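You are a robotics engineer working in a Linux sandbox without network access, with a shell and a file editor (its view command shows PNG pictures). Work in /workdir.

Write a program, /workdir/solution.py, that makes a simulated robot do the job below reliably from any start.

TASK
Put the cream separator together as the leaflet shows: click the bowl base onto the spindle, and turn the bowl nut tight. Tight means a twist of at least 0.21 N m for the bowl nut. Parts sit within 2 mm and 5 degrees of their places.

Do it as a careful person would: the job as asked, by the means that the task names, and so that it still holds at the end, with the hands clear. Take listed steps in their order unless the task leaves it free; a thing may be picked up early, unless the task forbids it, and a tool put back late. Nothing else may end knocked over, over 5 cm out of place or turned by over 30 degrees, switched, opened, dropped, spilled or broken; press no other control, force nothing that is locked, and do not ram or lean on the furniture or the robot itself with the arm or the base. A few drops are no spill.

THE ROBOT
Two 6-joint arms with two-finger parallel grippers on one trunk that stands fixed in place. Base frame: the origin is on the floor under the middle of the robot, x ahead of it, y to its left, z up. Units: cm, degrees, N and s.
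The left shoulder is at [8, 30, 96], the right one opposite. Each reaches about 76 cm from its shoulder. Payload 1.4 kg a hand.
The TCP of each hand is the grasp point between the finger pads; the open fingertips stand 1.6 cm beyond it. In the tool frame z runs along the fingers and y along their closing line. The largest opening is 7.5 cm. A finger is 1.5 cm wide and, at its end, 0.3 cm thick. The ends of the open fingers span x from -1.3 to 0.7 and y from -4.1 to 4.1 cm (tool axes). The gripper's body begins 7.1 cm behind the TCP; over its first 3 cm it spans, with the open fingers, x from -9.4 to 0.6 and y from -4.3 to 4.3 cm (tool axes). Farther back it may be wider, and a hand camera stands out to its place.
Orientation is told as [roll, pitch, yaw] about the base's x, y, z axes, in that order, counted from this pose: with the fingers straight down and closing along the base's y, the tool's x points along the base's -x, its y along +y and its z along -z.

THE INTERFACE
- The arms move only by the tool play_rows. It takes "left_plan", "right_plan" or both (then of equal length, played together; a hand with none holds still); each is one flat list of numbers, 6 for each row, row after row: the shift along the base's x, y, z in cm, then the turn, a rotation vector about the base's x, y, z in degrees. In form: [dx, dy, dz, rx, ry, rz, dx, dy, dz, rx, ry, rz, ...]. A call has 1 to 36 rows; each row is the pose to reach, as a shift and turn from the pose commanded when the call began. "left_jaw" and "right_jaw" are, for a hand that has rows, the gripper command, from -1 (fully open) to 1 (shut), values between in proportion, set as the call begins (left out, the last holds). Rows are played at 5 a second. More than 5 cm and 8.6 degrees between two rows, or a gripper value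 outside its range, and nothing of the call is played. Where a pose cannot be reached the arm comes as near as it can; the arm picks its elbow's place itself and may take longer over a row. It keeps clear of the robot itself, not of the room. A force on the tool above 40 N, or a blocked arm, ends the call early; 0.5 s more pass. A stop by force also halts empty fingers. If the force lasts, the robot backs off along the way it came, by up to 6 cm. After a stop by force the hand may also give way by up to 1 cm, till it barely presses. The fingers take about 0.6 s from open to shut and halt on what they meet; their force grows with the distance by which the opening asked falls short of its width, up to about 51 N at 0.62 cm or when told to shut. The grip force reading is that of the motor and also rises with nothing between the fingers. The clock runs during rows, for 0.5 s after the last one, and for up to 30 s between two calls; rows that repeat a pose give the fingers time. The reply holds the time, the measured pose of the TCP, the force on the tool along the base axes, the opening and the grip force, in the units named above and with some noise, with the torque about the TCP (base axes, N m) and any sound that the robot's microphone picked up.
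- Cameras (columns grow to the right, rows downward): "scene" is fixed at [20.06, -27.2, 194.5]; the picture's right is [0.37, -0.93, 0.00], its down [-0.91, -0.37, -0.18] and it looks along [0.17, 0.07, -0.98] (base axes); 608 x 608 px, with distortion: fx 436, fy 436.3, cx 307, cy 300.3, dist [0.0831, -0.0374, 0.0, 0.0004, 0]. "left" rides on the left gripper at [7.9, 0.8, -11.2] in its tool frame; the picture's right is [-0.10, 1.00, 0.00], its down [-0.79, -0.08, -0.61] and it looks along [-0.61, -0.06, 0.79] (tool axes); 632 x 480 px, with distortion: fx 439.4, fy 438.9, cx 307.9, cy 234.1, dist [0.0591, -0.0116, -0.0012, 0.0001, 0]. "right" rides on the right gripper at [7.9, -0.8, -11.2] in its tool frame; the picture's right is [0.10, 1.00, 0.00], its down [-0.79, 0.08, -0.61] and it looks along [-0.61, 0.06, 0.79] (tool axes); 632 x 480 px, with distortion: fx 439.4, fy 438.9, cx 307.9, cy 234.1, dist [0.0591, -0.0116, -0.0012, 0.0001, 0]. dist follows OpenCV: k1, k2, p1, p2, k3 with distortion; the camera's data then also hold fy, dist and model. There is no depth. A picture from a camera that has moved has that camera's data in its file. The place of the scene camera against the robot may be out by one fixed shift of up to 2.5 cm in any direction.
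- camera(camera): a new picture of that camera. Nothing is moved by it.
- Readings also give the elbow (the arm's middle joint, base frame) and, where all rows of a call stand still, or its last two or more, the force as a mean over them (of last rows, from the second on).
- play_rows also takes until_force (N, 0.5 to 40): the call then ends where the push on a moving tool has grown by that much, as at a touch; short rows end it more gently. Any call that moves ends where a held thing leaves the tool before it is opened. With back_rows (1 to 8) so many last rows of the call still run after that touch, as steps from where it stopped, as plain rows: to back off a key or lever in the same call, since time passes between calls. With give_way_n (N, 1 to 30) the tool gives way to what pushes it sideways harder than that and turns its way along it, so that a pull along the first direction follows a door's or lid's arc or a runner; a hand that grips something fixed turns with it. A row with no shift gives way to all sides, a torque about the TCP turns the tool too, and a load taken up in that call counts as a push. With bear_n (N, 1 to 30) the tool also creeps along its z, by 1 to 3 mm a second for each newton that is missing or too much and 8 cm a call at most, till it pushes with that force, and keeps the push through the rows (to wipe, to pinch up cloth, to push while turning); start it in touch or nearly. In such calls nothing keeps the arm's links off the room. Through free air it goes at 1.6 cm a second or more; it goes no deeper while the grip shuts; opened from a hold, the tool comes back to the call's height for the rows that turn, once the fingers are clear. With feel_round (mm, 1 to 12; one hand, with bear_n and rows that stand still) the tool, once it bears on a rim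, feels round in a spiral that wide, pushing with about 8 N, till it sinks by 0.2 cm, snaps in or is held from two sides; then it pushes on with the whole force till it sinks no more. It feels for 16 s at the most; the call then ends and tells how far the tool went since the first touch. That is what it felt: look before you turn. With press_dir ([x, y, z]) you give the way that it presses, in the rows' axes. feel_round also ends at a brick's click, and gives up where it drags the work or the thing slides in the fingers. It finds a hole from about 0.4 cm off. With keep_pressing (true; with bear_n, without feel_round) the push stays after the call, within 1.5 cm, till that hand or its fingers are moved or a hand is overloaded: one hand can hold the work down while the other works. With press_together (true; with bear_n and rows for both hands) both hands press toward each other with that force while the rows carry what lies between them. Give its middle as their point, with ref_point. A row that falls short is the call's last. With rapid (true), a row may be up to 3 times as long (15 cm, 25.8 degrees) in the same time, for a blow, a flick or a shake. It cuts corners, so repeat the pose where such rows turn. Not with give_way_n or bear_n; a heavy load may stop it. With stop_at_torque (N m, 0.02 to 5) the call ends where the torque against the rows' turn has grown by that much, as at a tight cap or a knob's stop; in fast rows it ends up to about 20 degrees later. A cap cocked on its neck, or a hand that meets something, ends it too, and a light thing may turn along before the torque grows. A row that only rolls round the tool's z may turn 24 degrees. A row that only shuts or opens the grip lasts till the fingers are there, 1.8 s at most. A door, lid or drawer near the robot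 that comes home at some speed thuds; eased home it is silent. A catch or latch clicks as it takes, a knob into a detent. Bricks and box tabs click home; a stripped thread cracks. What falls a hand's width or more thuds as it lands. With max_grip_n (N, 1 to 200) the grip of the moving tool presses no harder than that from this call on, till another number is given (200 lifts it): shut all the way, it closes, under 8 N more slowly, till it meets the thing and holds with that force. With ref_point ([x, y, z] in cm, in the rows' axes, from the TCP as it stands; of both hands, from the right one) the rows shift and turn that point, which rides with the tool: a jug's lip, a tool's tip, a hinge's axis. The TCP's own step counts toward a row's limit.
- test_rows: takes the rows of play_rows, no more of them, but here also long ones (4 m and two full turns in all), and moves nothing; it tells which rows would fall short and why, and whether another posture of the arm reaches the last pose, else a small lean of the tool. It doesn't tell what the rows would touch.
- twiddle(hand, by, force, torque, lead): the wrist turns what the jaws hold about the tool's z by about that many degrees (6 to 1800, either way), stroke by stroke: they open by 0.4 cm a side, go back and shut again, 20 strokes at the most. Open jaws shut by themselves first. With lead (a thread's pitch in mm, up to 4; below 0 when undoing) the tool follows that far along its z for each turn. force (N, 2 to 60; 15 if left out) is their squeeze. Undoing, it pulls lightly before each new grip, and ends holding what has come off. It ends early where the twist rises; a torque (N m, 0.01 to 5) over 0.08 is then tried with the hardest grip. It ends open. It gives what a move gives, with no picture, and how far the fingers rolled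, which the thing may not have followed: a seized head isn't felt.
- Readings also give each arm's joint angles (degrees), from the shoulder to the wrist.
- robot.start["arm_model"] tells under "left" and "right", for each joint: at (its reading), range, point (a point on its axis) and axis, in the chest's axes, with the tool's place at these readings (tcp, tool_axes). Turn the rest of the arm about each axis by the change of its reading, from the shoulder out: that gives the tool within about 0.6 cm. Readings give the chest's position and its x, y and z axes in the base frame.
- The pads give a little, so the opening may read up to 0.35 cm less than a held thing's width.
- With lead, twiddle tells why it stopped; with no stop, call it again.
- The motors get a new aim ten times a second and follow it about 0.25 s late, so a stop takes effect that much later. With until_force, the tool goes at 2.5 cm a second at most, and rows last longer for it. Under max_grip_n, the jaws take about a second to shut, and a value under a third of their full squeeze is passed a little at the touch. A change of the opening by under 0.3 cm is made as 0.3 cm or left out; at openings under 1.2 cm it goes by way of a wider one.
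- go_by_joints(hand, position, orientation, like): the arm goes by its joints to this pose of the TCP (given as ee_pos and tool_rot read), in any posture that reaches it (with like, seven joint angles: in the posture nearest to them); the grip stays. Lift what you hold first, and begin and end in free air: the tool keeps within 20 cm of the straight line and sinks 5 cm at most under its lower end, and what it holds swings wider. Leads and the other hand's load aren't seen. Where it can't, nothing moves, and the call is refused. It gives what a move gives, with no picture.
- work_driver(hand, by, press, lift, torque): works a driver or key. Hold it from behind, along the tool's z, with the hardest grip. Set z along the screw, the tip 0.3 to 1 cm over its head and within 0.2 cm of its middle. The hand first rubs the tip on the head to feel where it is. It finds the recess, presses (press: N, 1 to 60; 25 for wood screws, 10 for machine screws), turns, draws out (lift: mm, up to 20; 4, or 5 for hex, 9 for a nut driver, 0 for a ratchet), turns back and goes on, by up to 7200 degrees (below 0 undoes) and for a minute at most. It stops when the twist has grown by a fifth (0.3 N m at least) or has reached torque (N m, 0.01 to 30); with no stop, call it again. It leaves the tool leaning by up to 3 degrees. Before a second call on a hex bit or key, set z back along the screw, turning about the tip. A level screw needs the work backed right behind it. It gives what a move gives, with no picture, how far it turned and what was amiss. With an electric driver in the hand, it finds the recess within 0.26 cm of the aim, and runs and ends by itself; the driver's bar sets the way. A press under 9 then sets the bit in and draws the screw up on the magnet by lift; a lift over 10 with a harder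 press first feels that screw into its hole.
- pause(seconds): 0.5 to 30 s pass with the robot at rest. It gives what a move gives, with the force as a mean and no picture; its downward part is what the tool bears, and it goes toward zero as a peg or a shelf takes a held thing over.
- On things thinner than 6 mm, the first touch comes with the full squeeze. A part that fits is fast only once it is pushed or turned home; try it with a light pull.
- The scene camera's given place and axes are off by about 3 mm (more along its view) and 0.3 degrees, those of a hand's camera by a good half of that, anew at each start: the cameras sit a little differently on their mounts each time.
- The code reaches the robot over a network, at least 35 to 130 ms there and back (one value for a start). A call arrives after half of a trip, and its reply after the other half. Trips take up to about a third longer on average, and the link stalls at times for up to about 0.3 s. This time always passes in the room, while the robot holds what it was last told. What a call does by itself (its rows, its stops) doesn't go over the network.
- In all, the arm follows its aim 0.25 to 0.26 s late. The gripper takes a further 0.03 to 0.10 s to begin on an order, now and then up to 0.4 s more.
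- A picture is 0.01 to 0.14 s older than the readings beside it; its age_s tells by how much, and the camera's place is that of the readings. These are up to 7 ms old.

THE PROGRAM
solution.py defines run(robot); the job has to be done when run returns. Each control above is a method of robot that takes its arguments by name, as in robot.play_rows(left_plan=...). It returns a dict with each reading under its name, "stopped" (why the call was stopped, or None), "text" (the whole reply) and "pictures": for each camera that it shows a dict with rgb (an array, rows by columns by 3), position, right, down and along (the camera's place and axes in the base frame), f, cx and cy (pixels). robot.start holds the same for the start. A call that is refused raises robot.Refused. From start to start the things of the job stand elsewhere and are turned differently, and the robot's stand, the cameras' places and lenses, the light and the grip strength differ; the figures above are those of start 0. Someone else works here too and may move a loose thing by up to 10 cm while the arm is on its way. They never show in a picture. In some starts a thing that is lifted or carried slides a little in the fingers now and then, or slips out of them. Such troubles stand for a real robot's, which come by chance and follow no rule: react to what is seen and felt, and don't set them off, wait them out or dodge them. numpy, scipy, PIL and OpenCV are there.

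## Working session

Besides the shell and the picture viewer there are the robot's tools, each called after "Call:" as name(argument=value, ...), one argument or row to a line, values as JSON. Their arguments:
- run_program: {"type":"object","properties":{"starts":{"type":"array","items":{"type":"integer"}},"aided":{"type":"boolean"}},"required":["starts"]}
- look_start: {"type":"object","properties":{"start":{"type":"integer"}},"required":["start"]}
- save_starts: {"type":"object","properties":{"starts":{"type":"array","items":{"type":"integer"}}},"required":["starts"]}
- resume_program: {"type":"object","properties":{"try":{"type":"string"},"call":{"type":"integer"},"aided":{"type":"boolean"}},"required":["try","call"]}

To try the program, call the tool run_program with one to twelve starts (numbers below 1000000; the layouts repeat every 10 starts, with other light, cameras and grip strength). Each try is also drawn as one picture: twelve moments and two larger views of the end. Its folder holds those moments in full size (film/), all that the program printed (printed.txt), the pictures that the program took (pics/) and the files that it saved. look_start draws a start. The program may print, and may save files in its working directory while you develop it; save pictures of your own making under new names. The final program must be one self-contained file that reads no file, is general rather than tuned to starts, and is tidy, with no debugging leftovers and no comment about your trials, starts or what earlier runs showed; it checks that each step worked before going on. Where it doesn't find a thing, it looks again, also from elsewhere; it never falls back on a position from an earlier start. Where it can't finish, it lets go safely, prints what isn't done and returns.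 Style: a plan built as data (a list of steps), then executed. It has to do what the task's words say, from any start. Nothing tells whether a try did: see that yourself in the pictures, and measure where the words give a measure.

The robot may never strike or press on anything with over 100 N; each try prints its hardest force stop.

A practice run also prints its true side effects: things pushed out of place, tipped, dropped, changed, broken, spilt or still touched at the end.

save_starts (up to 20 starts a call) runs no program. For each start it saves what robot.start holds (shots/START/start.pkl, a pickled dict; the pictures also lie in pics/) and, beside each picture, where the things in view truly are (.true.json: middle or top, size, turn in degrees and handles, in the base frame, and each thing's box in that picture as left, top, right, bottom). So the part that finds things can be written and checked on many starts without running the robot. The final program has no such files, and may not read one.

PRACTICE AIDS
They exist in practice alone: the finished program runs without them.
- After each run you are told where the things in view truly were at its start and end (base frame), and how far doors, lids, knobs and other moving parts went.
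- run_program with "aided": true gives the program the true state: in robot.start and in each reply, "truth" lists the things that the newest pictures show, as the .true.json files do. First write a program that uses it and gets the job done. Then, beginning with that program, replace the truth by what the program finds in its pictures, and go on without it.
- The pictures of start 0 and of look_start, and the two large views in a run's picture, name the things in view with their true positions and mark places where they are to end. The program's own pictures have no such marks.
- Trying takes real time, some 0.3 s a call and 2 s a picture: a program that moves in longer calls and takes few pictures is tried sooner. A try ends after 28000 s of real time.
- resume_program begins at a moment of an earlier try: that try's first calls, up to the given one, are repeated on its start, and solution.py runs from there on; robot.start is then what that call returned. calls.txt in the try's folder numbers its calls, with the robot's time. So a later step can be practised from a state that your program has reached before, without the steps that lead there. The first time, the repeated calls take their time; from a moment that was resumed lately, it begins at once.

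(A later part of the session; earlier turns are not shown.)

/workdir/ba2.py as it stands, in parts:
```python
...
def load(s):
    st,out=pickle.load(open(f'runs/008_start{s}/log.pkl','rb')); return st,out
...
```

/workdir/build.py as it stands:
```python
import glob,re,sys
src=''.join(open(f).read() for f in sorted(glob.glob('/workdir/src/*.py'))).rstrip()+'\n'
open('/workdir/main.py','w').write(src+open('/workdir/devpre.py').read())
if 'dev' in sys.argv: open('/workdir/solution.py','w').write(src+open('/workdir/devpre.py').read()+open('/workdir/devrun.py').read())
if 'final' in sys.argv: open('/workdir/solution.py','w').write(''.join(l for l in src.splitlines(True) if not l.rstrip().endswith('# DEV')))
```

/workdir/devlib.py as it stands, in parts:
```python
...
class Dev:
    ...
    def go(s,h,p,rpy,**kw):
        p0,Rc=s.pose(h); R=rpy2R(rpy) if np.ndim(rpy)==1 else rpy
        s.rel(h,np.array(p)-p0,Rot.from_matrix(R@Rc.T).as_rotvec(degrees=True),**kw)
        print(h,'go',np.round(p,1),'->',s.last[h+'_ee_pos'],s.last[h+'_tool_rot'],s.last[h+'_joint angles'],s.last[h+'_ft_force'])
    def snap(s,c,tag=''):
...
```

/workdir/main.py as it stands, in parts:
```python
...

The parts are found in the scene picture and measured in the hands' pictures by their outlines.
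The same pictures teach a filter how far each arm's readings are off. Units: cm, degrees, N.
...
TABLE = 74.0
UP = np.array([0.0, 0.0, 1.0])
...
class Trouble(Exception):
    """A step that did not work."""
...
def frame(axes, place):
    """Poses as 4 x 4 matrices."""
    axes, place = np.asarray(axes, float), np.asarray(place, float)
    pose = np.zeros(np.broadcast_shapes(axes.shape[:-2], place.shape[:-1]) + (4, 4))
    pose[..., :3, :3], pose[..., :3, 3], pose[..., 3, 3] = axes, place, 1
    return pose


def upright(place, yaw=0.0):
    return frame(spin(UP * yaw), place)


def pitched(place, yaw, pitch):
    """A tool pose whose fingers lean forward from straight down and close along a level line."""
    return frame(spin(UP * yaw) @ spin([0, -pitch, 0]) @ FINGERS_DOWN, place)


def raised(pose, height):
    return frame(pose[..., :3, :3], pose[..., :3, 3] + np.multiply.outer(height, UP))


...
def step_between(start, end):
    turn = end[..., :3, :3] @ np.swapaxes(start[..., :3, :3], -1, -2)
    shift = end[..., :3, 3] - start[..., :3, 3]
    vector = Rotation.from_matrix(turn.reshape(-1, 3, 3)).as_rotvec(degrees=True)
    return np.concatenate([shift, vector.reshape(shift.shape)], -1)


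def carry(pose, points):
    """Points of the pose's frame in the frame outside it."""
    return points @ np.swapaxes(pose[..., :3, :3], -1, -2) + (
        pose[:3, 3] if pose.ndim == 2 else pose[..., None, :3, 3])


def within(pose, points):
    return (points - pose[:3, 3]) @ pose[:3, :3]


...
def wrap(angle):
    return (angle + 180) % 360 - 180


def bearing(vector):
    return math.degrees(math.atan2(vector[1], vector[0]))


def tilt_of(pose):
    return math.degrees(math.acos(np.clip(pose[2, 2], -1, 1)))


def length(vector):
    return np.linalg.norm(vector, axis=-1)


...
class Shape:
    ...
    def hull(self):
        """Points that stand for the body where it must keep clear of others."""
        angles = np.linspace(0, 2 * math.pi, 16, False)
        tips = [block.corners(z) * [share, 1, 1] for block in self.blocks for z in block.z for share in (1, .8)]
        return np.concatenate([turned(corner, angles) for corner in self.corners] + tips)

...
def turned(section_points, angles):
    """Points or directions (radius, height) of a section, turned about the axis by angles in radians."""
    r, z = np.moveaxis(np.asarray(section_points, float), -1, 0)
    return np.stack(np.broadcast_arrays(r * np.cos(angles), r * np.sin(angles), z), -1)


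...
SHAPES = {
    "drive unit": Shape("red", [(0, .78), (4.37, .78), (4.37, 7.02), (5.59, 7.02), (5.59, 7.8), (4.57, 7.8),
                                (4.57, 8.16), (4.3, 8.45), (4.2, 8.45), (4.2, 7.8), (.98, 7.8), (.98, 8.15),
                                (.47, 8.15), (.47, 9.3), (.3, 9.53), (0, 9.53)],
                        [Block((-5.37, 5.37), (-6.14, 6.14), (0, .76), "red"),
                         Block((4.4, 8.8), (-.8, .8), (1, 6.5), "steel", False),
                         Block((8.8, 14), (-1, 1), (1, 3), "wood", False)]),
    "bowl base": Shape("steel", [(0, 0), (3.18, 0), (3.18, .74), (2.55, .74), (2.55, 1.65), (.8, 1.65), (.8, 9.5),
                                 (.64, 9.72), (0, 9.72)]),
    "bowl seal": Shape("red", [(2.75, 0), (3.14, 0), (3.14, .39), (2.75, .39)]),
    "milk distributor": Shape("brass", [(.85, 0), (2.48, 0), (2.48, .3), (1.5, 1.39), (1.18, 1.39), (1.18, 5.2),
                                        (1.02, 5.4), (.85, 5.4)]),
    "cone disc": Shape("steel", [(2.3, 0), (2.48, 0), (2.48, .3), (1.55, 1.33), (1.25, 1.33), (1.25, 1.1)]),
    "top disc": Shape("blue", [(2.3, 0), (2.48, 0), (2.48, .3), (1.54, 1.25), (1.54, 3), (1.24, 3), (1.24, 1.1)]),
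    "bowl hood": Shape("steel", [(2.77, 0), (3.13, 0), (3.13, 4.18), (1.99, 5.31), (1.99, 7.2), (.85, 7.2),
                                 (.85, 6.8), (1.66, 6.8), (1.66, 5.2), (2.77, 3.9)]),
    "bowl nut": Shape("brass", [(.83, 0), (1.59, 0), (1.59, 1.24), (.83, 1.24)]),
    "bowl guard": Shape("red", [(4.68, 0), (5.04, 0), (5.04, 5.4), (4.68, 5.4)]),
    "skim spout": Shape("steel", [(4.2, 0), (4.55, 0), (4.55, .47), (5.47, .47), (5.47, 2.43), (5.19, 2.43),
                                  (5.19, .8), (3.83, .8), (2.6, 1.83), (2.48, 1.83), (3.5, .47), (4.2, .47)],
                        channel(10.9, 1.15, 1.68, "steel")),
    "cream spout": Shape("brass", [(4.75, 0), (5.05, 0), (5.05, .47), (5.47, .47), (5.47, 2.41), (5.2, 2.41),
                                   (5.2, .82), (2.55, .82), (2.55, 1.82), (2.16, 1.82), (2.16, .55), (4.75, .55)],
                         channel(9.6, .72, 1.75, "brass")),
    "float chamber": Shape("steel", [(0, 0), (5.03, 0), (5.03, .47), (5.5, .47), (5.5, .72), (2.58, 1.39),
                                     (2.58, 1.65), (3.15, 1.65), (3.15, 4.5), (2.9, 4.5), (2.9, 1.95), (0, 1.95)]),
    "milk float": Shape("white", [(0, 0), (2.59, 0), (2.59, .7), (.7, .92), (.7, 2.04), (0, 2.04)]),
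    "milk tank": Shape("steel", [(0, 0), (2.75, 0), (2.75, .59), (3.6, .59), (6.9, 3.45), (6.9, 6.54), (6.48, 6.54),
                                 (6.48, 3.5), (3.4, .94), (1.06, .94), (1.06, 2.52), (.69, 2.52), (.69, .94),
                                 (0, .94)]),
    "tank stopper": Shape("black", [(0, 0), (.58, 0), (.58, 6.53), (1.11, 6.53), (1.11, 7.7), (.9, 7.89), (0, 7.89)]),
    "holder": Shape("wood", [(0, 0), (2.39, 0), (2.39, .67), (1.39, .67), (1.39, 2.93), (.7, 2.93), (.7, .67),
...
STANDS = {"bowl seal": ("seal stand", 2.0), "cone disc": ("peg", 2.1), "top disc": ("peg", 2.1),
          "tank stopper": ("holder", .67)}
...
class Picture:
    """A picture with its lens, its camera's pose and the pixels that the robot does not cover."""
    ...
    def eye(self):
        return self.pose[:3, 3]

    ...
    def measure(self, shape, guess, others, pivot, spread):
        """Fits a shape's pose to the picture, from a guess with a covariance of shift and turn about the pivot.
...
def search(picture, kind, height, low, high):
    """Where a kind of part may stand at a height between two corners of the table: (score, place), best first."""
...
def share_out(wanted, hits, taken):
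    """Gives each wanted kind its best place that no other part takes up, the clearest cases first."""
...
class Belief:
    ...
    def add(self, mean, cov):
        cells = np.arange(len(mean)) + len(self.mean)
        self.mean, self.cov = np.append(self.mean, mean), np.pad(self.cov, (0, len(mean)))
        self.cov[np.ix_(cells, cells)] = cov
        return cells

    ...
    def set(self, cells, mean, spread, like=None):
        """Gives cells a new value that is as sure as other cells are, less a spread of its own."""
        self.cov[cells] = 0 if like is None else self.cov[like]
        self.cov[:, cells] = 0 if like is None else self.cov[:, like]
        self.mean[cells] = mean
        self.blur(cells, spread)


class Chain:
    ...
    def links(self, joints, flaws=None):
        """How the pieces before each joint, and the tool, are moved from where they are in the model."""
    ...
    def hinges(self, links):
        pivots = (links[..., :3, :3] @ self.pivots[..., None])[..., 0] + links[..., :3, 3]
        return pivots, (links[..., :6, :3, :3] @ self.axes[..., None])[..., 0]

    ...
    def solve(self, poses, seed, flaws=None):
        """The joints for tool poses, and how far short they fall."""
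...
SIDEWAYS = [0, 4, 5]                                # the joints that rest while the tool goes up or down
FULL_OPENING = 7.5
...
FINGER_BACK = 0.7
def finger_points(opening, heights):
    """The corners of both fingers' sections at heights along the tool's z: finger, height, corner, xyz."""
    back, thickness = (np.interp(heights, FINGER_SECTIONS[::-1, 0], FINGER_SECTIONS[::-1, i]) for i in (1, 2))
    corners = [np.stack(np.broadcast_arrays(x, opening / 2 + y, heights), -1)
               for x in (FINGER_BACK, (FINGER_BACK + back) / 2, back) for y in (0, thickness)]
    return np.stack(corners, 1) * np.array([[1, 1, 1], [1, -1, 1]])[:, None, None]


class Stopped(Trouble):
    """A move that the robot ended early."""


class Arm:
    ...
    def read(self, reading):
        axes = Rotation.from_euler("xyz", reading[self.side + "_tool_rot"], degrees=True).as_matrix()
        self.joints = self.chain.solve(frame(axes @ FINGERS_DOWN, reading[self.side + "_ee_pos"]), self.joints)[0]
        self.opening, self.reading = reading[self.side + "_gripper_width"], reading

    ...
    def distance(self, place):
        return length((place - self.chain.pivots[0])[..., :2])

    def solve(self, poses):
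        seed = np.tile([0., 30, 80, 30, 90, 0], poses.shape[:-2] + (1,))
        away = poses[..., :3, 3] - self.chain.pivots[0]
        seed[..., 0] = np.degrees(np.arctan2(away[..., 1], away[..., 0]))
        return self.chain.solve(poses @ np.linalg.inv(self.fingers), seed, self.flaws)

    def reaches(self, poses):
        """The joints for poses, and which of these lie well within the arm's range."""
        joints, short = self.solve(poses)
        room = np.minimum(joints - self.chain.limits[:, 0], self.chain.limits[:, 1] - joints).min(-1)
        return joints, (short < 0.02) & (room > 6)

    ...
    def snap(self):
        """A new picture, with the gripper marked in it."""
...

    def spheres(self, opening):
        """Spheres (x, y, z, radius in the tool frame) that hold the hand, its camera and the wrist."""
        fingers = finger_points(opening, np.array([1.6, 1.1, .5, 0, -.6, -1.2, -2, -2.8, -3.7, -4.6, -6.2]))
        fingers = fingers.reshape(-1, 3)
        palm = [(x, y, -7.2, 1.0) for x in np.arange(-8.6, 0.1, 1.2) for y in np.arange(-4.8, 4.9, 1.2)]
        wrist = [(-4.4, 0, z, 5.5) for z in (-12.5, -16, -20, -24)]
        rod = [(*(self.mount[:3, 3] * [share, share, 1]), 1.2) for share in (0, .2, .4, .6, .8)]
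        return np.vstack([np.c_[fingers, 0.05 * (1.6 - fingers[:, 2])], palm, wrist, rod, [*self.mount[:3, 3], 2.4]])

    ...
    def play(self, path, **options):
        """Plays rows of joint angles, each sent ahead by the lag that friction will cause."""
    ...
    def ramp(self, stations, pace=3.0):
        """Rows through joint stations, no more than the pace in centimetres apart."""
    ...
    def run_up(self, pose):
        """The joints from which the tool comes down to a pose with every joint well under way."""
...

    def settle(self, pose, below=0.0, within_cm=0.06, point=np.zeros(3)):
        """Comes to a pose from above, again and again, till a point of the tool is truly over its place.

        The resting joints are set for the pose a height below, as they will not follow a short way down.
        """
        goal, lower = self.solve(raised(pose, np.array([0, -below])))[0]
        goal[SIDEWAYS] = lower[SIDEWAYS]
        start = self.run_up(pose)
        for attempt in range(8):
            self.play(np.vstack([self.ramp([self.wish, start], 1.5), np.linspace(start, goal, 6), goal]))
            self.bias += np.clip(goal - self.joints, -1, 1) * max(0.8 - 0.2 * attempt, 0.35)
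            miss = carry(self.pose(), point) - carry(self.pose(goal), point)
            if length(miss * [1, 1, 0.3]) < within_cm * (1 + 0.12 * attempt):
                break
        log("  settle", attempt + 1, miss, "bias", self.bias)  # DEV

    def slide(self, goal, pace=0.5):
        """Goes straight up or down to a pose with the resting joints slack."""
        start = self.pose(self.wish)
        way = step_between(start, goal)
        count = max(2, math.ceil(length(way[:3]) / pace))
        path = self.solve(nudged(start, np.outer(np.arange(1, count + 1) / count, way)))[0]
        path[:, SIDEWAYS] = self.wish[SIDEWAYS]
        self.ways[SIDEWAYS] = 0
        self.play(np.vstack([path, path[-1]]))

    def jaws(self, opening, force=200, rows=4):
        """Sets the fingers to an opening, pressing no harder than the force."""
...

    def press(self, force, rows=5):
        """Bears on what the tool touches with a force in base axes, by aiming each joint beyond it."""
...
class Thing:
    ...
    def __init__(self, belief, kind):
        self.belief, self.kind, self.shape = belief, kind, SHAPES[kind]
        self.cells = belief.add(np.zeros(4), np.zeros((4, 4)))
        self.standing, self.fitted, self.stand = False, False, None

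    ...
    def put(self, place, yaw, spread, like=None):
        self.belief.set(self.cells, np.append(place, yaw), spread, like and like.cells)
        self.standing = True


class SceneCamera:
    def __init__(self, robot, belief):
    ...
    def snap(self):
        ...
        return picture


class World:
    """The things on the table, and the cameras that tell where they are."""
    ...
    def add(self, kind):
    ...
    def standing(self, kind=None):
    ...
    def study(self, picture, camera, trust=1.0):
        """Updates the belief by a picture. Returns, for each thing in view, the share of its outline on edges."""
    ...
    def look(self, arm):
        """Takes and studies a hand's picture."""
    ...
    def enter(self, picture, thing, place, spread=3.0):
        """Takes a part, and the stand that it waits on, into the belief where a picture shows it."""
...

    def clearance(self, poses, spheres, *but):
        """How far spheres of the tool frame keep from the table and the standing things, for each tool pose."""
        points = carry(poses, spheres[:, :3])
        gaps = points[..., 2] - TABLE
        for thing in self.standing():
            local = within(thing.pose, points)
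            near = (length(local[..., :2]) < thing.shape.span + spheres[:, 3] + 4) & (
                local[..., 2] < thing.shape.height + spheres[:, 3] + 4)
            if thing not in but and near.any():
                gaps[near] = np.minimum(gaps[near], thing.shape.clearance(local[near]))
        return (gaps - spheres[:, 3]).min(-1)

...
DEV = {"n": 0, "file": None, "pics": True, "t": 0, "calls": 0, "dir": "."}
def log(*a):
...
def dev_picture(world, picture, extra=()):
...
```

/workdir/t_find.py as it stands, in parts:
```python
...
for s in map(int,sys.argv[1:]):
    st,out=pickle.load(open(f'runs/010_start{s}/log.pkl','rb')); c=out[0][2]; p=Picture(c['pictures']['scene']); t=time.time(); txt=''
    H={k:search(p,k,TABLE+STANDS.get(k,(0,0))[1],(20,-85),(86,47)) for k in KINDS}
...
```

View /workdir/v/t.jpg

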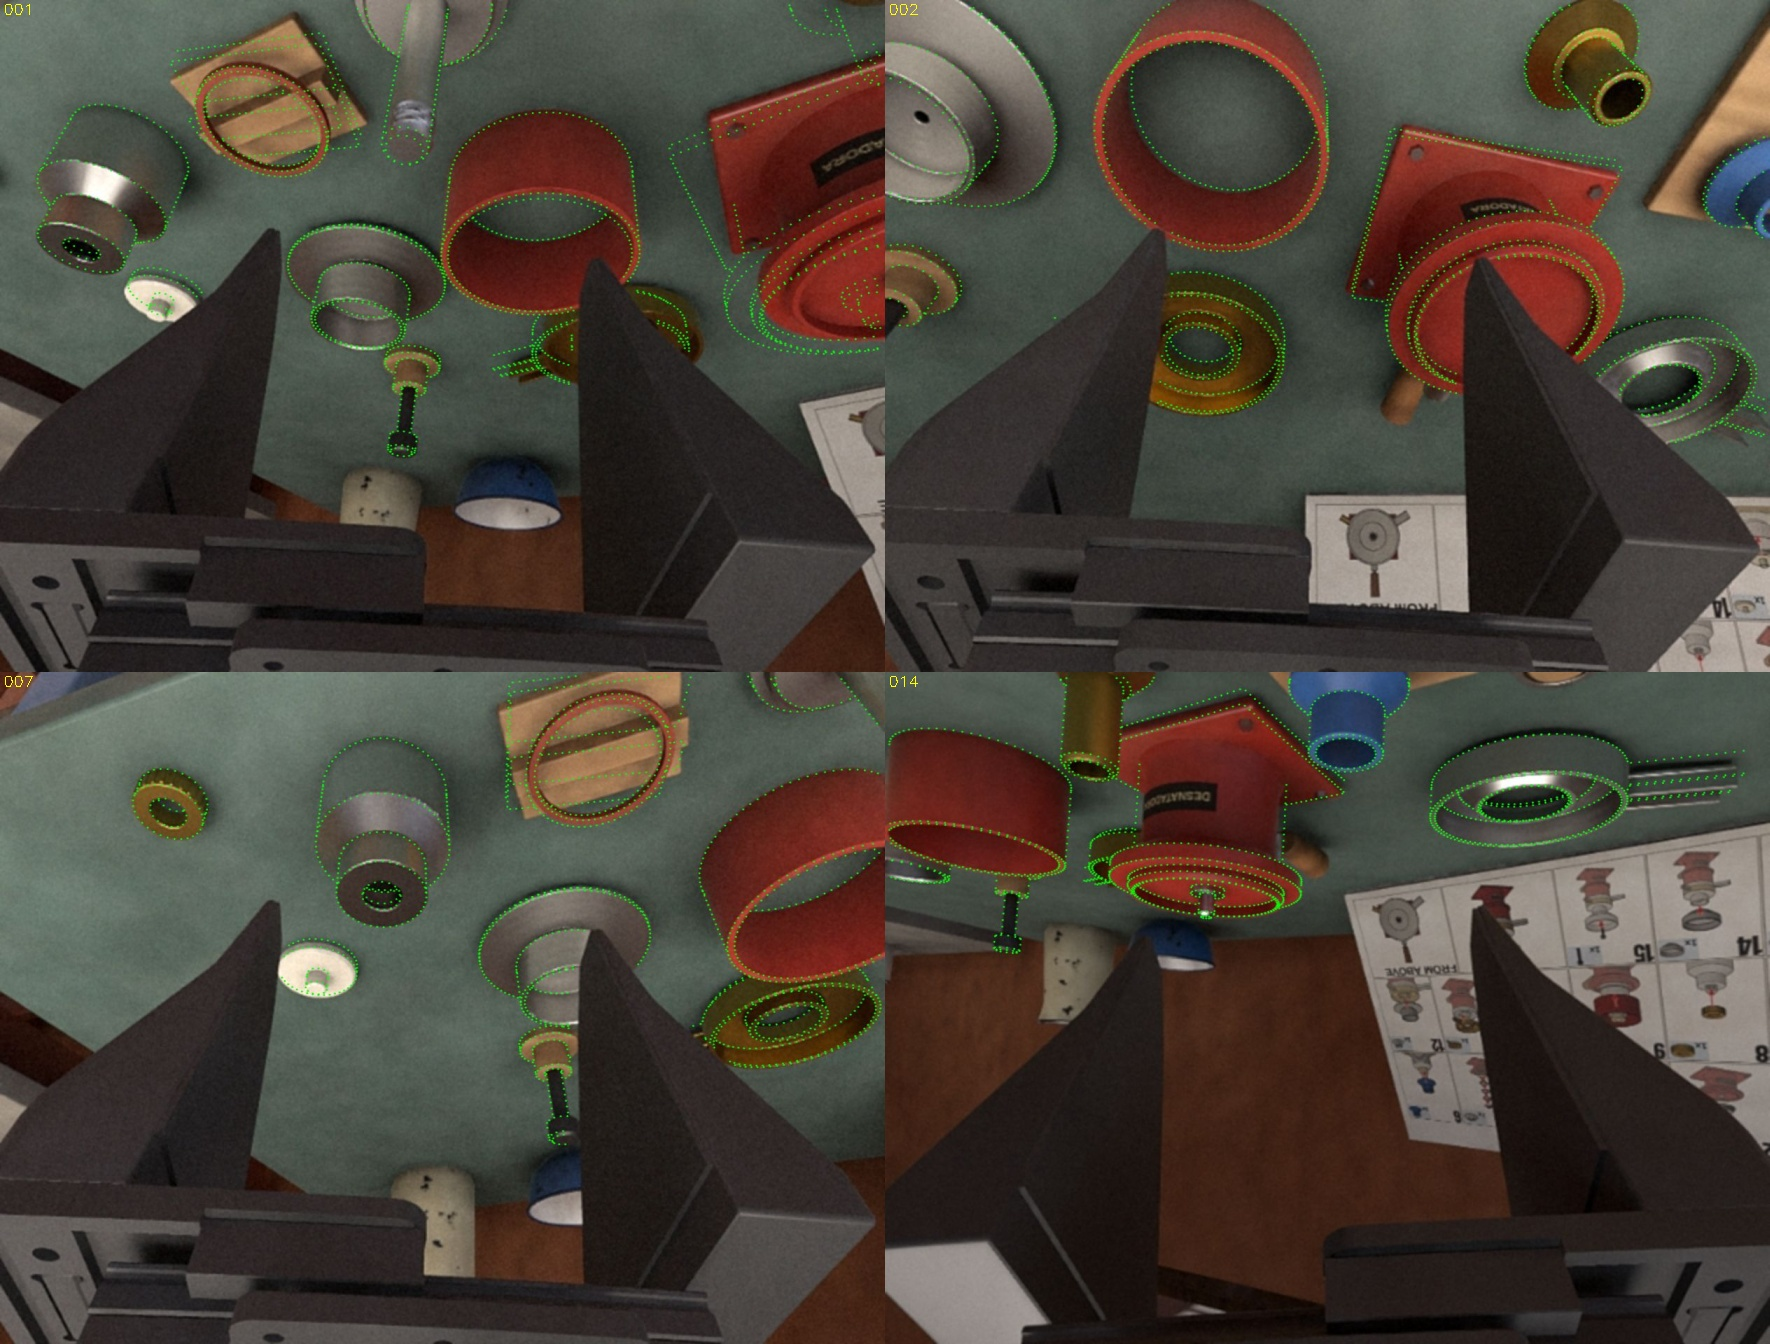

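```bash
cd /workdir && python3 - <<'E'
import re
s=open('src/e_world.py').read()
i=s.index('    def clearance(self, poses, spheres, *but):')
s=s[:i].rstrip()+'\n\n\n'
open('src/e_world.py','w').write(s)
s=open('src/d_arm.py').read()
i=s.index('    def spheres(self, opening):'); j=s.index('    # Moves')
s=s[:i]+'''    def finger_spheres(self, joints, opening):
        """Spheres (x, y, z, radius) that hold the fingers, for each set of joint angles."""
        heights = np.array([1.6, 1.1, .5, 0, -.6, -1.2, -2, -2.8, -3.7, -4.6, -6.2])
        points = finger_points(opening, heights).reshape(-1, 3)
        return spheres_at(carry(self.pose(joints), points), 0.05 * (1.6 - points[:, 2]))

    def body_spheres(self, joints):
        """Spheres that hold the palm, the camera on its rod, the wrist and the forearm."""
        palm = [(x, y, -7.2, 1.0) for x in np.arange(-8.6, 0.1, 1.2) for y in np.arange(-4.8, 4.9, 1.2)]
        wrist = [(-4.4, 0, z, 5.5) for z in (-12.5, -16, -20, -24)]
        rod = [(*(self.mount[:3, 3] * [share, share, 1]), 1.2) for share in (0, .2, .4, .6, .8)]
        hand = np.vstack([palm, wrist, rod, [*self.mount[:3, 3], 2.4]])
        pivots = self.chain.hinges(self.chain.links(joints, self.flaws))[0]
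        forearm = np.linspace(pivots[..., 2, :], pivots[..., 3, :], 7, axis=-2)
        return np.concatenate([spheres_at(carry(self.pose(joints), hand[:, :3]), hand[:, 3]), spheres_at(forearm, 5.0)], -2)

    def spheres(self, joints):
        """Spheres that hold the arm and its load."""
        parts = [self.finger_spheres(joints, self.opening), self.body_spheres(joints)]
        if self.load:
            parts.append(spheres_at(carry(self.pose(joints) @ self.hold, self.load.shape.hull()), 0.0))
        return np.concatenate(parts, -2)

'''+s[j:]
s=s.replace('''class Stopped(Trouble):''','''def spheres_at(points, radii):
    return np.concatenate([points, np.broadcast_to(radii, points.shape[:-1])[..., None]], -1)


class Stopped(Trouble):''')
i=s.index('    def settle(self'); j=s.index('    def slide(self')
s=s[:i]+'''    def station(self, pose, below):
        """The joints for a pose, with the resting ones set for a height below it, as they will not follow."""
        goal, lower = self.solve(raised(pose, np.array([0, -below])))[0]
        goal[SIDEWAYS] = lower[SIDEWAYS]
        return goal

    def miss(self, goal, point):
        """How far a point of the tool is from where the joints of the goal would put it; height counts less."""
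        return length((carry(self.pose(), point) - carry(self.pose(goal), point)) * [1, 1, 0.25])

    def settle(self, pose, below, point, within_cm):
        """Comes to a pose from above, again and again, till a point of the tool is truly over its place."""
        goal, start = self.station(pose, below), self.run_up(pose)
        for attempt in range(8):
            self.play(np.vstack([self.ramp([self.wish, start], 1.5), np.linspace(start, goal, 6), goal]))
            error = np.clip(goal - self.joints, -1, 1)
            log("   settle", carry(self.pose(), point) - carry(self.pose(goal), point), "err", error, "bias", self.bias)  # DEV
            if self.miss(goal, point) < within_cm * (1 + 0.12 * attempt):
                break
            self.bias += error * max(0.8 - 0.2 * attempt, 0.35)

'''+s[j:]
open('src/d_arm.py','w').write(s)
E
cat > src/f_plan.py <<'E'
# ---------------------------------------------------------------- grips, sites and routes

@dataclass
class Grip:
    """How a part is held."""
    width: float            # of what lies between the pads
    low: float              # the fingers' lowest corner above the part's foot
    depth: float            # where along the fingers the part touches them
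    aside: float = 0        # from the part's axis to the wall that is pinched
    gap: float = 0.9        # beside each finger on the way in
    slack: float = 0.45     # beside each finger when it lets go
    force: float = 200
    pitch: float = 40       # the tool's lean that suits best

    def opening(self, room):
        return min(self.width + 2 * room, FULL_OPENING)

    def tool(self, place, yaw, pitch, side):
        """The tool's pose on a part whose foot is at the place."""
        axes = pitched(place, yaw, pitch)[:3, :3]
        shift = axes @ [-0.1, side * self.aside, -self.depth]
        shift[2] = self.low - axes[2] @ [FINGER_BACK, 0, 1.6]
        return frame(axes, place + shift)


GRIPS = {
    "bowl base": Grip(1.6, 4.5, 0, pitch=30),
    "bowl seal": Grip(6.28, -.3, 1, slack=.25, force=5, pitch=42),
    "milk distributor": Grip(2.36, 2.6, .3),
    "cone disc": Grip(4.96, -.5, 1, force=25),
    "top disc": Grip(3.08, 1.45, .8),
    "bowl hood": Grip(6.26, 2.2, .3),
    "bowl nut": Grip(3.18, .3, 1),
    "bowl guard": Grip(.36, 3.9, .7, aside=4.86, gap=.7, slack=.55),
    "skim spout": Grip(.28, 1.05, .9, aside=5.33, gap=.6, slack=.55),
    "cream spout": Grip(.28, 1.05, .9, aside=5.33, gap=.6, slack=.55),
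    "float chamber": Grip(6.3, 2.3, .5),
    "milk float": Grip(1.4, 1.1, 1, gap=.7, slack=.3, force=25, pitch=35),
    "milk tank": Grip(.42, 4.0, .2, aside=6.69, gap=.8, slack=.6),
    "tank stopper": Grip(2.22, 6.0, .7, pitch=50),
}
PITCHES = (25, 30, 35, 40, 45, 50)


def headroom(thing):
    """How far the tool rises from its grip on a part to be clear of it."""
    return max(thing.shape.height - GRIPS[thing.kind].low + 1.5, 3.0)


@dataclass
class Site:
    """A place for a part, counted from another thing."""
    anchor: Thing
    height: float               # of the part's foot above the table
    hover: float                # the height above that from which it is lowered
    mouth: float = 0            # the height above it at which it first has to fit
    offset: tuple = (0, 0)
    yaw: float = None

    @property
    def place(self):
        return np.append(self.anchor.place[:2] + self.offset, TABLE + self.height)


@dataclass
class Leg:
    """One arm's move of a part to a site."""
    arm: Arm
    pitch: float
    side: int
    heading: float              # the tool's yaw less the part's
    site: Site
    yaw: float                  # the part's at the site
    cost: float


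def clearance(spheres, bodies):
    """How far each set of spheres keeps from the table and the bodies."""
    points, radii = spheres[..., :3], spheres[..., 3]
    gaps = points[..., 2] - TABLE
    for shape, pose in bodies:
        local = within(pose, points)
        near = (length(local[..., :2]) < shape.span + radii + 3) & (local[..., 2] < shape.height + radii + 3)
        if near.any():
            gaps[near] = np.minimum(gaps[near], shape.clearance(local[near]))
    return (gaps - radii).min(-1)


def holds(world, thing, pose, rise, room):
    """The ways to hold a part at a pose, with a rise above it free: {way: (cost, heading)}.

    A way is an arm, a pitch, a side and, for a part that is not round, the heading.
    """
    grip, place, yaw = GRIPS[thing.kind], pose[:3, 3], bearing(pose[:, 0])
    bodies = [(other.shape, other.pose) for other in world.standing() if other is not thing] + [(thing.shape, pose)]
    found = {}
    for arm in world.arms:
        if arm.distance(place) > 76:
            continue
        swing = 65 if thing.shape.blocks else 45
        headings = [h for h in range(-180, 180, 10) if abs(wrap(yaw + h - arm.azimuth(place))) < swing]
        ways = np.array(list(itertools.product(PITCHES, (1, -1) if grip.aside else (0,), headings)))
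        tools = np.array([grip.tool(place, yaw + heading, pitch, side) for pitch, side, heading in ways])
        joints, reached = arm.reaches(np.stack([raised(tools, h) for h in (0, rise / 2, rise + 2.5)], 1))
        ways, tools, joints = (values[reached.all(1)] for values in (ways, tools, joints))
        if not len(ways):
            continue
        fingers = clearance(arm.finger_spheres(joints, grip.opening(room)), bodies).min(1)
        body = clearance(arm.body_spheres(joints), bodies).min(1)
        for (pitch, side, heading), tool, angles, finger_gap, body_gap in zip(ways, tools, joints, fingers, body):
            swung = wrap(yaw + heading - arm.azimuth(tool[:3, 3]))
            cost = (((pitch - grip.pitch) / 15) ** 2 + (swung / 30) ** 2 + 4 * max(0, 0.5 - finger_gap)
                    + max(0, 2.5 - body_gap) + (max(0, angles[:, 2].max() - 135) / 12) ** 2)
            way = (arm, pitch, side, heading if thing.shape.blocks else None)
            if finger_gap > 0.03 and body_gap > 0.4 and cost < found.get(way, (math.inf,))[0]:
                found[way] = (cost, heading)
    return found


def best_leg(starts, ends, site, yaw):
    """The cheapest leg between the holds at two places, or None."""
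    legs = [Leg(*way[:3], starts[way][1], site, yaw + ends[way][1] - starts[way][1], starts[way][0] + ends[way][0])
            for way in starts if way in ends]
    return min(legs, key=lambda leg: leg.cost, default=None)


def resting_sites(world, thing, seat):
    """Where a part can wait between two legs: empty stands of its kind, or the roomiest spots of the table."""
    if thing.kind in STANDS:
        kind, height = STANDS[thing.kind]
        taken = [other.stand for other in world.standing()]
        top = SHAPES[kind].height - height
        empty = [stand for stand in world.standing(kind) if stand not in taken]
        empty.sort(key=lambda stand: max(arm.distance(stand.place) for arm in world.arms))
        return [Site(stand, height, top + 0.9, top) for stand in empty[:3]]
    others = [(other.shape, other.pose) for other in world.standing() if other is not thing]
    front = min(other.start[0] for other in world.things)
    spots = np.array([(x, y, TABLE + 30) for x in np.arange(front + 2, front + 25, 2.0) for y in np.arange(-50, 20, 2.0)])
    angles = np.linspace(0, 2 * math.pi, 16, False)
    disc = np.vstack([turned((thing.shape.radius * share, -29.4), angles) for share in (0.5, 1)])
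    gaps = np.min([shape.clearance(within(pose, spots[:, None] + disc)).min(1) for shape, pose in others], 0)
    far = np.max([arm.distance(spots) for arm in world.arms], 0)
    merit = np.where(gaps > 1.2, np.minimum(gaps, 5) - 0.5 * np.maximum(far - 56, 0), -math.inf)
    sites = []
    while len(sites) < 3 and merit.max() > -math.inf:
        spot = spots[merit.argmax()]
        sites.append(Site(seat.anchor, 0, 2.5, offset=spot[:2] - seat.anchor.place[:2]))
        merit[length(spots - spot) < 7] = -math.inf
    return sites


def plan_leg(world, thing, seat):
    """The next leg of a part's way to its seat: straight there, or to a resting site for another grip."""
    grip, rise = GRIPS[thing.kind], headroom(thing)
    starts = holds(world, thing, thing.pose, rise, grip.gap)
    ends = holds(world, thing, upright(seat.place, seat.yaw or 0), max(seat.hover, rise), grip.slack)
    direct = best_leg(starts, ends, seat, seat.yaw or 0)
    choices = [(direct.cost, direct)] if direct else []
    for site in resting_sites(world, thing, seat):
        if choices and min(cost for cost, _ in choices) < 8:
            break
        for yaw in range(-180, 180, 30) if thing.shape.blocks else (0,):
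            pose = upright(site.place, yaw)
            tips = spheres_at(carry(raised(pose, 0.6), thing.shape.hull()), 0.0)
            if site.height or clearance(tips, world.bodies(thing)) > 0.55:
                middles = holds(world, thing, pose, max(site.hover, rise), grip.gap)
                first, second = best_leg(starts, middles, site, yaw), best_leg(middles, ends, seat, 0)
                if first and second:
                    choices.append((first.cost + second.cost + 3, first))
    log("  plan", thing.kind, thing.place, len(starts), len(ends), "direct", direct and round(direct.cost, 1), [round(c, 1) for c, _ in choices])  # DEV
    return min(choices, key=lambda choice: choice[0])[1] if choices else None


def route(world, arm, goal):
    """Joint stations from where the arm is to a goal that keep the arm and its load clear of everything."""
    def via(joints, height, reach=math.inf):
        pose = arm.pose(joints)
        pose[2, 3] = max(pose[2, 3], height)
        out = (pose[:3, 3] - arm.chain.pivots[0]) * [1, 1, 0]
        pose[:3, 3] -= out * max(0, 1 - reach / length(out))
        return arm.chain.solve(pose @ np.linalg.inv(arm.fingers), joints, arm.flaws)[0]

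    def candidates():
        yield [start, goal]
        for height in range(84, 117, 4):
            up, over = via(start, height), via(goal, height)
            yield [start, up, over, goal]
            for reach in (42, 32):
                yield [start, up, via(start, height, reach), via(goal, height, reach), over, goal]

    def shortfall(stations):
        path = np.vstack([start, arm.ramp(stations, 2.0)])
        gaps = clearance(arm.spheres(path), bodies)
        gone = np.append(0, np.cumsum(length(np.diff(arm.pose(path)[:, :3, 3], axis=0))))
        return (np.minimum(np.minimum(gaps[0] + 0.2 * gone, gaps[-1] + 0.2 * (gone[-1] - gone)), 2.5) - gaps).max()

    start, bodies, tried = arm.wish, world.bodies(arm.load), []
    for stations in candidates():
        tried.append((shortfall(stations), stations))
        if tried[-1][0] < 0.15:
            break
    lack, stations = min(tried, key=lambda attempt: attempt[0])
    log("  route", len(tried), lack)  # DEV
    if lack > 1.5:
        raise Trouble("there is no free way for the arm")
    return stations


E
cat > src/g_job.py <<'E'
# ---------------------------------------------------------------- the job

@dataclass
class Step:
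    """One part of the leaflet. Heights are those of its foot above the table."""
    kind: str
    onto: str               # the part that centres it
    seat: float
    mouth: float            # where it first has to fit
    hover: float            # where it is lined up
    finish: str = "rest"
    yaw: float = None       # counted from the crank


DISCS = 7
PLAN = [
    Step("bowl base", "drive unit", 8.15, 9.5, 10.4, "click"),
    Step("bowl seal", "bowl base", 8.89, 9.8, 18.8),
    Step("milk distributor", "bowl base", 9.8, 17.8, 18.8),
    *[Step("cone disc", "bowl base", 9.8 + .42 * (i + 1), 14.1, 18.8) for i in range(DISCS)],
    Step("top disc", "bowl base", 9.8 + .42 * (DISCS + 1), 14.1, 18.8),
    Step("bowl hood", "bowl base", 9.28, 11.1, 18.8),
    Step("bowl nut", "bowl base", 16.48, 17.8, 18.8, "screw"),
    Step("bowl guard", "drive unit", 7.8, 8.45, 18.8),
    Step("skim spout", "bowl guard", 12.73, 13.2, 18.8, yaw=120),
    Step("cream spout", "skim spout", 14.69, 15.16, 18.8, yaw=-120),
    Step("float chamber", "cream spout", 16.63, 17.1, 18.8),
    Step("milk float", "float chamber", 18.58, 21.13, 22.0),
    Step("milk tank", "float chamber", 20.54, 21.13, 22.2),
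    Step("tank stopper", "milk tank", 21.48, 23.06, 24.0),
]
WORK_AREA = ((20, -85), (86, 47))
PARKED = {"left": np.array([70, 0, 90, 80, 90, 0.]), "right": np.array([-70, 0, 90, 80, 90, 0.])}


class Job:
    """Carries out the steps of the plan."""

    def __init__(self, robot):
        self.world = World(robot)
        self.drive = None

    # Getting about

    def travel(self, arm, goal):
        for other in self.world.arms:
            if other is not arm and goal is not PARKED[arm.side]:
                self.park(other)
        stations = route(self.world, arm, goal)
        legs = [arm.ramp(pair) for pair in zip(stations, stations[1:])]
        arm.play(np.vstack([np.vstack([rows, rows[-1]]) for rows in legs]))

    def park(self, arm):
        if np.abs(arm.wish - PARKED[arm.side]).max() > 1:
            self.travel(arm, PARKED[arm.side])

    # Finding things

    def survey(self):
        """Finds the parts in the scene picture, then looks them over with each hand."""
        world = self.world
        for arm in world.arms:
            self.park(arm)
        picture = world.scene.snap()
        wanted = ["drive unit"] + [step.kind for step in PLAN]
        hits = {kind: search(picture, kind, TABLE + STANDS.get(kind, (None, 0))[1], *WORK_AREA) for kind in set(wanted)}
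        for kind, place in share_out(wanted, hits, []):
            world.enter(picture, world.add(kind), place)
        world.study(picture, world.scene, 0.1)
        dev_picture(world, picture)  # DEV
        self.drive = world.standing("drive unit")[0]
        for arm in world.arms[::-1]:
            azimuths = [arm.azimuth(thing.place) for thing in world.standing() if arm.distance(thing.place) < 66]
            for i, azimuth in enumerate(np.linspace(min(azimuths) + 8, max(azimuths) - 8, 5)[::-1]):
                reach, height, pitch = ((36, 97, 0), (46, 95, 22))[i % 2]
                place = arm.chain.pivots[0] * [1, 1, 0] + turned((reach, height), math.radians(azimuth))
                self.travel(arm, arm.solve(pitched(place, azimuth, pitch))[0])
                world.look(arm)
        for thing in world.things: log(thing.kind, thing.place, thing.yaw)  # DEV

    # Handling

    def aim(self, arm, target, below, point, check, within_cm):
        """Brings the tool to the pose that target() gives, looking again till the pictures agree."""
        self.travel(arm, arm.run_up(target()))
        for attempt in range(5):
            arm.settle(target(), below, point(), within_cm if attempt else 0.3)
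            check(*self.world.look(arm))
            miss = arm.miss(arm.station(target(), below), point())
            log("  aim", attempt, miss)  # DEV
            if miss < within_cm * (1.3 + 0.3 * attempt):
                return
        raise Trouble("the hand does not come to rest over its place")

    def see_load(self, arm, picture):
        """Measures how the part lies in the hand."""
        thing, tool = arm.load, arm.pose()
        turn = np.kron(np.eye(2), tool[:3, :3])
        spread = turn @ np.diag(np.square([.25, .06, .25, 1.5, 5, 1.5])) @ turn.T
        pivot = carry(tool, np.array([0.1, 0, GRIPS[thing.kind].depth]))
        pose, share = picture.measure(thing.shape, tool @ arm.hold, self.world.bodies(thing), pivot, spread)
        log("  load", share, "moved", step_between(arm.hold, np.linalg.inv(tool) @ pose), "tilt", tilt_of(pose), "opening", arm.opening)  # DEV
        if share > 0.4:
            arm.hold = np.linalg.inv(tool) @ pose
        return share

    def take(self, thing, leg):
        arm, grip, rise = leg.arm, GRIPS[thing.kind], headroom(thing)

        def grasp():
            return grip.tool(thing.place, thing.yaw + leg.heading, leg.pitch, leg.side)

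        def check(picture, shares):
            if shares.get(thing, 0) < 0.4:
                raise Trouble(f"the {thing.kind} is not where it was")

        arm.jaws(grip.opening(grip.gap))
        self.aim(arm, lambda: raised(grasp(), rise), rise, lambda: np.zeros(3), check, 0.12)
        arm.slide(grasp())
        log("  down", step_between(grasp(), arm.pose()), arm.reading[arm.side + "_ft_force"])  # DEV
        arm.jaws(0, grip.force, 7)
        log("  shut", step_between(grasp(), arm.pose()), arm.opening, arm.reading[arm.side + "_gripper_force"])  # DEV
        arm.load, arm.hold, thing.standing, thing.stand = thing, np.linalg.inv(arm.pose()) @ thing.pose, False, None
        arm.hold[1, 3] = -leg.side * grip.aside
        arm.slide(raised(grasp(), rise))
        self.see_load(arm, self.world.look(arm)[0])

    def lower(self, leg):
        arm, site = leg.arm, leg.site

        def seated():
            return upright(site.place, leg.yaw) @ np.linalg.inv(arm.hold)

        def check(picture, shares):
            self.see_load(arm, picture)

        self.aim(arm, lambda: raised(seated(), site.hover), site.hover - site.mouth, lambda: arm.hold[:3, 3], check, 0.07)
        heights = np.linspace(site.hover, -0.3, 1 + math.ceil(site.hover / 2.5))[1:]
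        for height in heights:
            arm.slide(raised(seated(), height))
            log("  lower", height, step_between(upright(site.place, leg.yaw), arm.pose() @ arm.hold), arm.reading[arm.side + "_ft_force"], arm.reading["text"][-60:] if "sound" in arm.reading["text"] else "")  # DEV
        self.see_load(arm, self.world.look(arm)[0])
        log("  lowered", step_between(upright(site.place, leg.yaw), arm.pose() @ arm.hold))  # DEV

    def let_go(self, leg):
        arm, site, thing = leg.arm, leg.site, leg.arm.load
        grip = GRIPS[thing.kind]
        pose = arm.pose() @ arm.hold
        arm.jaws(arm.opening + 2 * grip.slack + 0.2)
        arm.load = None
        thing.put(site.place, bearing(pose[:, 0]), [.1, .1, .1, 2], site.anchor)
        if site.anchor.kind == STANDS.get(thing.kind, (None,))[0]:
            thing.stand = site.anchor
        arm.slide(raised(arm.pose(), headroom(thing)))
        picture, shares = self.world.look(arm)
        pose, share = picture.measure(thing.shape, thing.pose, self.world.bodies(thing), thing.place, np.diag(np.square([.3, .3, .4, 4, 4, 4])))  # DEV
        log("  left", shares.get(thing), thing.place - site.place, share, step_between(upright(site.place, leg.yaw), pose))  # DEV

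    def rest(self, leg):
        self.let_go(leg)

    def click(self, leg):
        arm = leg.arm
        for force in (10, 20, 30):
            arm.press(-force * UP)
            log("  press", force, step_between(upright(leg.site.place, leg.yaw), arm.pose() @ arm.hold), arm.reading["text"])  # DEV
        arm.press(0 * UP)
        self.let_go(leg)

    def screw(self, leg):
        self.let_go(leg)

    def fit(self, step):
        world = self.world
        anchor = world.standing(step.onto)[0]
        yaw = None if step.yaw is None else self.drive.yaw + step.yaw
        seat = Site(anchor, step.seat, step.hover - step.seat, step.mouth - step.seat, yaw=yaw)
        loose = [thing for thing in world.standing(step.kind) if not thing.fitted]
        thing = min(loose, key=lambda thing: world.arms[0].distance(thing.place))
        while not thing.fitted:
            leg = plan_leg(world, thing, seat)
            if leg is None:
                raise Trouble(f"no grip takes the {thing.kind} to its place")
            log("LEG", thing.kind, leg.arm.side, leg.pitch, leg.side, "swing", wrap(thing.yaw + leg.heading - leg.arm.azimuth(thing.place)), wrap(leg.yaw + leg.heading - leg.arm.azimuth(leg.site.place)), "to", leg.site.place)  # DEV
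            self.take(thing, leg)
            self.lower(leg)
            dev_state(self, leg=leg)  # DEV
            getattr(self, step.finish if leg.site is seat else "rest")(leg)
            thing.fitted = leg.site is seat


def run(robot):
    job = Job(robot)
    job.survey()
    for step in PLAN:
        job.fit(step)
E
python3 - <<'E'
s=open('/workdir/src/e_world.py').read()
s=s.replace("self.standing, self.fitted, self.stand = False, False, None","self.standing, self.fitted, self.stand, self.start = False, False, None, None")
s=s.replace("""        self.standing = True
""","""        self.standing = True
        if self.start is None:
            self.start = np.array(place)
""")
open('/workdir/src/e_world.py','w').write(s)
E
cat >> devpre.py <<'E'
class DevPickler(pickle.Pickler):
    def persistent_id(self, o):
        if o is DEV.get("robot"): return "robot"
        if isinstance(o, type) and globals().get(o.__name__) is o: return "class:" + o.__name__
        if isinstance(o, Shape): return "shape:" + [k for k, v in SHAPES.items() if v is o][0]
class DevUnpickler(pickle.Unpickler):
    def persistent_load(self, p):
        return DEV.get("robot") if p == "robot" else globals()[p[6:]] if p[:6] == "class:" else SHAPES[p[6:]]
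def dev_state(job, **more):
    os.makedirs(DEV["dir"] + "/state", exist_ok=True)
    with open(DEV["dir"] + "/state/%04d.pkl" % DEV["calls"], "wb") as f:
        DevPickler(f, 2).dump(dict(job=job, n=DEV["n"], step=DEV.get("step"), **more))
    log("   state", DEV["calls"])
def dev_load(run, call):
    import glob
    s = DevUnpickler(open(glob.glob("/workdir/runs/%s*/state/%04d.pkl" % (run, call))[0], "rb")).load()
    DEV["calls"], DEV["n"], DEV["step"] = call, s["n"], s["step"]
    return s
class DevRobot:
    def __init__(self, robot):
        self.r, self.start, self.Refused = robot, robot.start, robot.Refused
        self.tape = open("tape.pkl", "wb")
    def __getattr__(self, name):
        def call(**kw):
            DEV["calls"] += 1
            r = getattr(self.r, name)(**kw)
            DEV["t"] = r.get("time_s", DEV["t"])
            if r.get("stopped"): log("   STOPPED", r["stopped"])
            heard = [l for l in r["text"].splitlines() if any(w in l.lower() for w in ("sound", "heard", "click", "thud", "crack"))]
            if heard: log("   HEARD", heard)
            pickle.dump((DEV["calls"], name, kw, r), self.tape); self.tape.flush()
            return r
        return call
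E
cat > devrun.py <<'E'
def run(robot):
    robot = DEV["robot"] = DevRobot(robot); t = time.time()
    try:
        job = Job(robot); job.survey()
        for i, step in enumerate(PLAN[:4]):
            DEV["step"] = i; dev_state(job); job.fit(step)
    except Exception:
        log(traceback.format_exc()); print(traceback.format_exc()[-600:])
    print("real", round(time.time() - t), "calls", DEV["calls"], "pics", DEV["n"])
E
python3 build.py dev; cat > t_plan.py <<'E'
import pickle,time,sys
from main import *
DEV['dir']='/workdir/v'; GT=pickle.load(open('gt.pkl','rb'))
for s in(25,29): GT[s][0]=('drive unit',np.array([57.5,-12,74]))
for s in map(int,sys.argv[1:]):
    st,out=pickle.load(open(f'runs/010_start{s}/log.pkl','rb'))
    class R: start=st
    job=Job(R()); w=job.world; p=Picture(out[0][2]['pictures']['scene'])
    try: G=pickle.load(open(f'v/found{s}.pkl','rb'))
    except Exception:
        wanted=["drive unit"]+[x.kind for x in PLAN]
        G=share_out(wanted,{k:search(p,k,TABLE+STANDS.get(k,(0,0))[1],*WORK_AREA) for k in set(wanted)},[]); pickle.dump(G,open(f'v/found{s}.pkl','wb'))
    tr={x['name']:np.array(x['centre']) for x in out[0][2]['truth']}
    off=np.median([tr[k][:2]-pl[:2] for k,pl in G if k in tr and k not in('cone disc','skim spout','cream spout','drive unit')],0)
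    for k,pl in G: w.enter(p,w.add(k),pl)
    for t in w.things: w.belief.mean[t.cells[:2]]+=off; t.start[:2]+=off
    job.drive=w.standing('drive unit')[0]; txt=''; t0=time.time()
    for step in PLAN:
        seat=Site(w.standing(step.onto)[0],step.seat,step.hover-step.seat,step.mouth-step.seat,yaw=None if step.yaw is None else job.drive.yaw+step.yaw)
        th=min([t for t in w.standing(step.kind) if not t.fitted],key=lambda t:w.arms[0].distance(t.place)); txt+=' | '+step.kind.split()[0 if 'spout' in step.kind else 1][:5]
        for n in range(4):
            leg=plan_leg(w,th,seat)
            if leg is None: txt+=' NONE(r%.0f)'%w.arms[0].distance(th.place); th.put(seat.place,seat.yaw or 0,[.1]*4); th.stand=None; break
            txt+=' %s%d/%.0f'%(leg.arm.side[0],leg.pitch,leg.cost)
            th.put(leg.site.place,leg.yaw,[.1]*4); th.stand=leg.site.anchor if leg.site.anchor.kind=='peg' else None
            if leg.site is seat: break
        th.fitted=True
    print(s,round(time.time()-t0),txt,flush=True)
E
export OMP_NUM_THREADS=1; (python3 t_plan.py 20 21 32 23 24 > v/p1.txt 2>&1 & python3 t_plan.py 25 26 27 28 29 > v/p2.txt 2>&1; wait); cat v/p1.txt v/p2.txt
```

```text
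20 10  | base r25/1 | seal r45/3 | distr r25/4 | disc r30/8 | disc r30/4 | disc r35/2 | disc r35/1 | disc r40/1 | disc r40/0 | disc r35/1 | disc r35/1 | hood r45/1 | nut r40/2 | guard r35/1 | skim r40/5 | cream r40/4 | chamb r40/1 | float r40/2 | tank r35/1 | stopp NONE(r73)
21 29  | base r30/1 | seal r45/4 | distr r35/1 | disc r45/2 | disc r45/1 | disc r45/1 | disc r45/0 | disc r45/1 | disc r45/0 | disc l40/0 r40/0 | disc r40/0 | hood r40/1 | nut r40/2 | guard r35/1 | skim r45/3 r40/5 | cream r45/5 | chamb r40/1 | float r35/2 | tank l35/0 r40/2 | stopp NONE(r69)
32 28  | base r30/1 | seal r45/4 | distr r40/1 | disc r45/2 | disc r45/1 | disc r45/1 | disc r40/1 | disc r35/1 | disc r40/0 | disc l40/0 r40/0 | disc r40/0 | hood r45/1 | nut r40/2 | guard r35/1 | skim l40/3 r35/4 | cream r40/5 | chamb r40/0 | float r35/2 | tank l35/0 r40/2 | stopp r50/0
23 33  | base r30/1 | seal r45/4 | distr r40/1 | disc r45/2 | disc r45/1 | disc r40/1 | disc r45/0 | disc r45/2 | disc r50/2 | disc l40/0 r40/0 | disc r40/0 | hood r40/1 | nut r40/2 | guard r35/1 | skim r45/7 | cream NONE(r71) | chamb r40/0 | float r35/2 | tank l35/0 r40/2 | stopp NONE(r69)
24 28  | base r30/1 | seal r45/4 | distr r35/1 | disc r45/2 | disc r45/1 | disc r45/1 | disc r45/1 | disc r40/1 | disc r40/0 | disc l40/0 r40/0 | disc r40/0 | hood r40/1 | nut r40/2 | guard r35/1 | skim r50/8 | cream r45/4 | chamb r40/1 | float r35/2 | tank l35/0 r40/2 | stopp r50/0
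25 29  | base r30/1 | seal r45/4 | distr r40/1 | disc r45/2 | disc r45/1 | disc r40/1 | disc r45/0 | disc r40/1 | disc r40/0 | disc r45/2 | disc r40/0 | hood r45/1 | nut r40/2 | guard r35/1 | skim r40/5 | cream NONE(r71) | chamb r40/1 | float r35/2 | tank l35/0 r40/2 | stopp NONE(r70)
26 50  | base r30/1 | seal r45/4 | distr r35/1 | disc r45/2 | disc r45/1 | disc r40/1 | disc r45/0 | disc r40/1 | disc r45/0 | disc l40/0 r40/0 | disc r40/0 | hood r40/1 | nut r40/2 | guard r35/1 | skim l40/4 r35/3 | cream NONE(r71) | chamb r40/1 | float r35/2 | tank l35/0 r40/2 | stopp r50/0
27 31  | base r30/1 | seal r45/3 | distr r40/1 | disc r45/2 | disc r45/1 | disc r40/1 | disc r45/0 | disc r50/3 | disc l35/0 r40/0 | disc l40/0 r40/0 | disc r40/0 | hood r45/1 | nut r40/2 | guard r35/1 | skim r45/3 r40/5 | cream r45/5 | chamb r40/1 | float r35/2 | tank l35/0 r40/2 | stopp r50/0
28 13  | base r30/1 | seal r45/3 | distr r40/1 | disc r45/2 | disc r45/1 | disc r40/1 | disc r45/0 | disc r45/2 | disc r50/2 | disc l40/0 r40/0 | disc r40/0 | hood r40/1 | nut r40/2 | guard r35/1 | skim r45/7 | cream r45/5 | chamb r40/1 | float r35/2 | tank l35/0 r40/2 | stopp NONE(r69)
29 49  | base r30/1 | seal r45/4 | distr r40/0 | disc r45/2 | disc r45/1 | disc r40/1 | disc r45/0 | disc l40/0 r40/0 | disc l35/0 r40/0 | disc l40/0 r40/0 | disc r40/0 | hood r40/1 | nut r40/2 | guard r35/1 | skim r45/3 r40/5 | cream NONE(r74) | chamb r40/1 | float r35/2 | tank l35/0 r40/2 | stopp r50/0
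```

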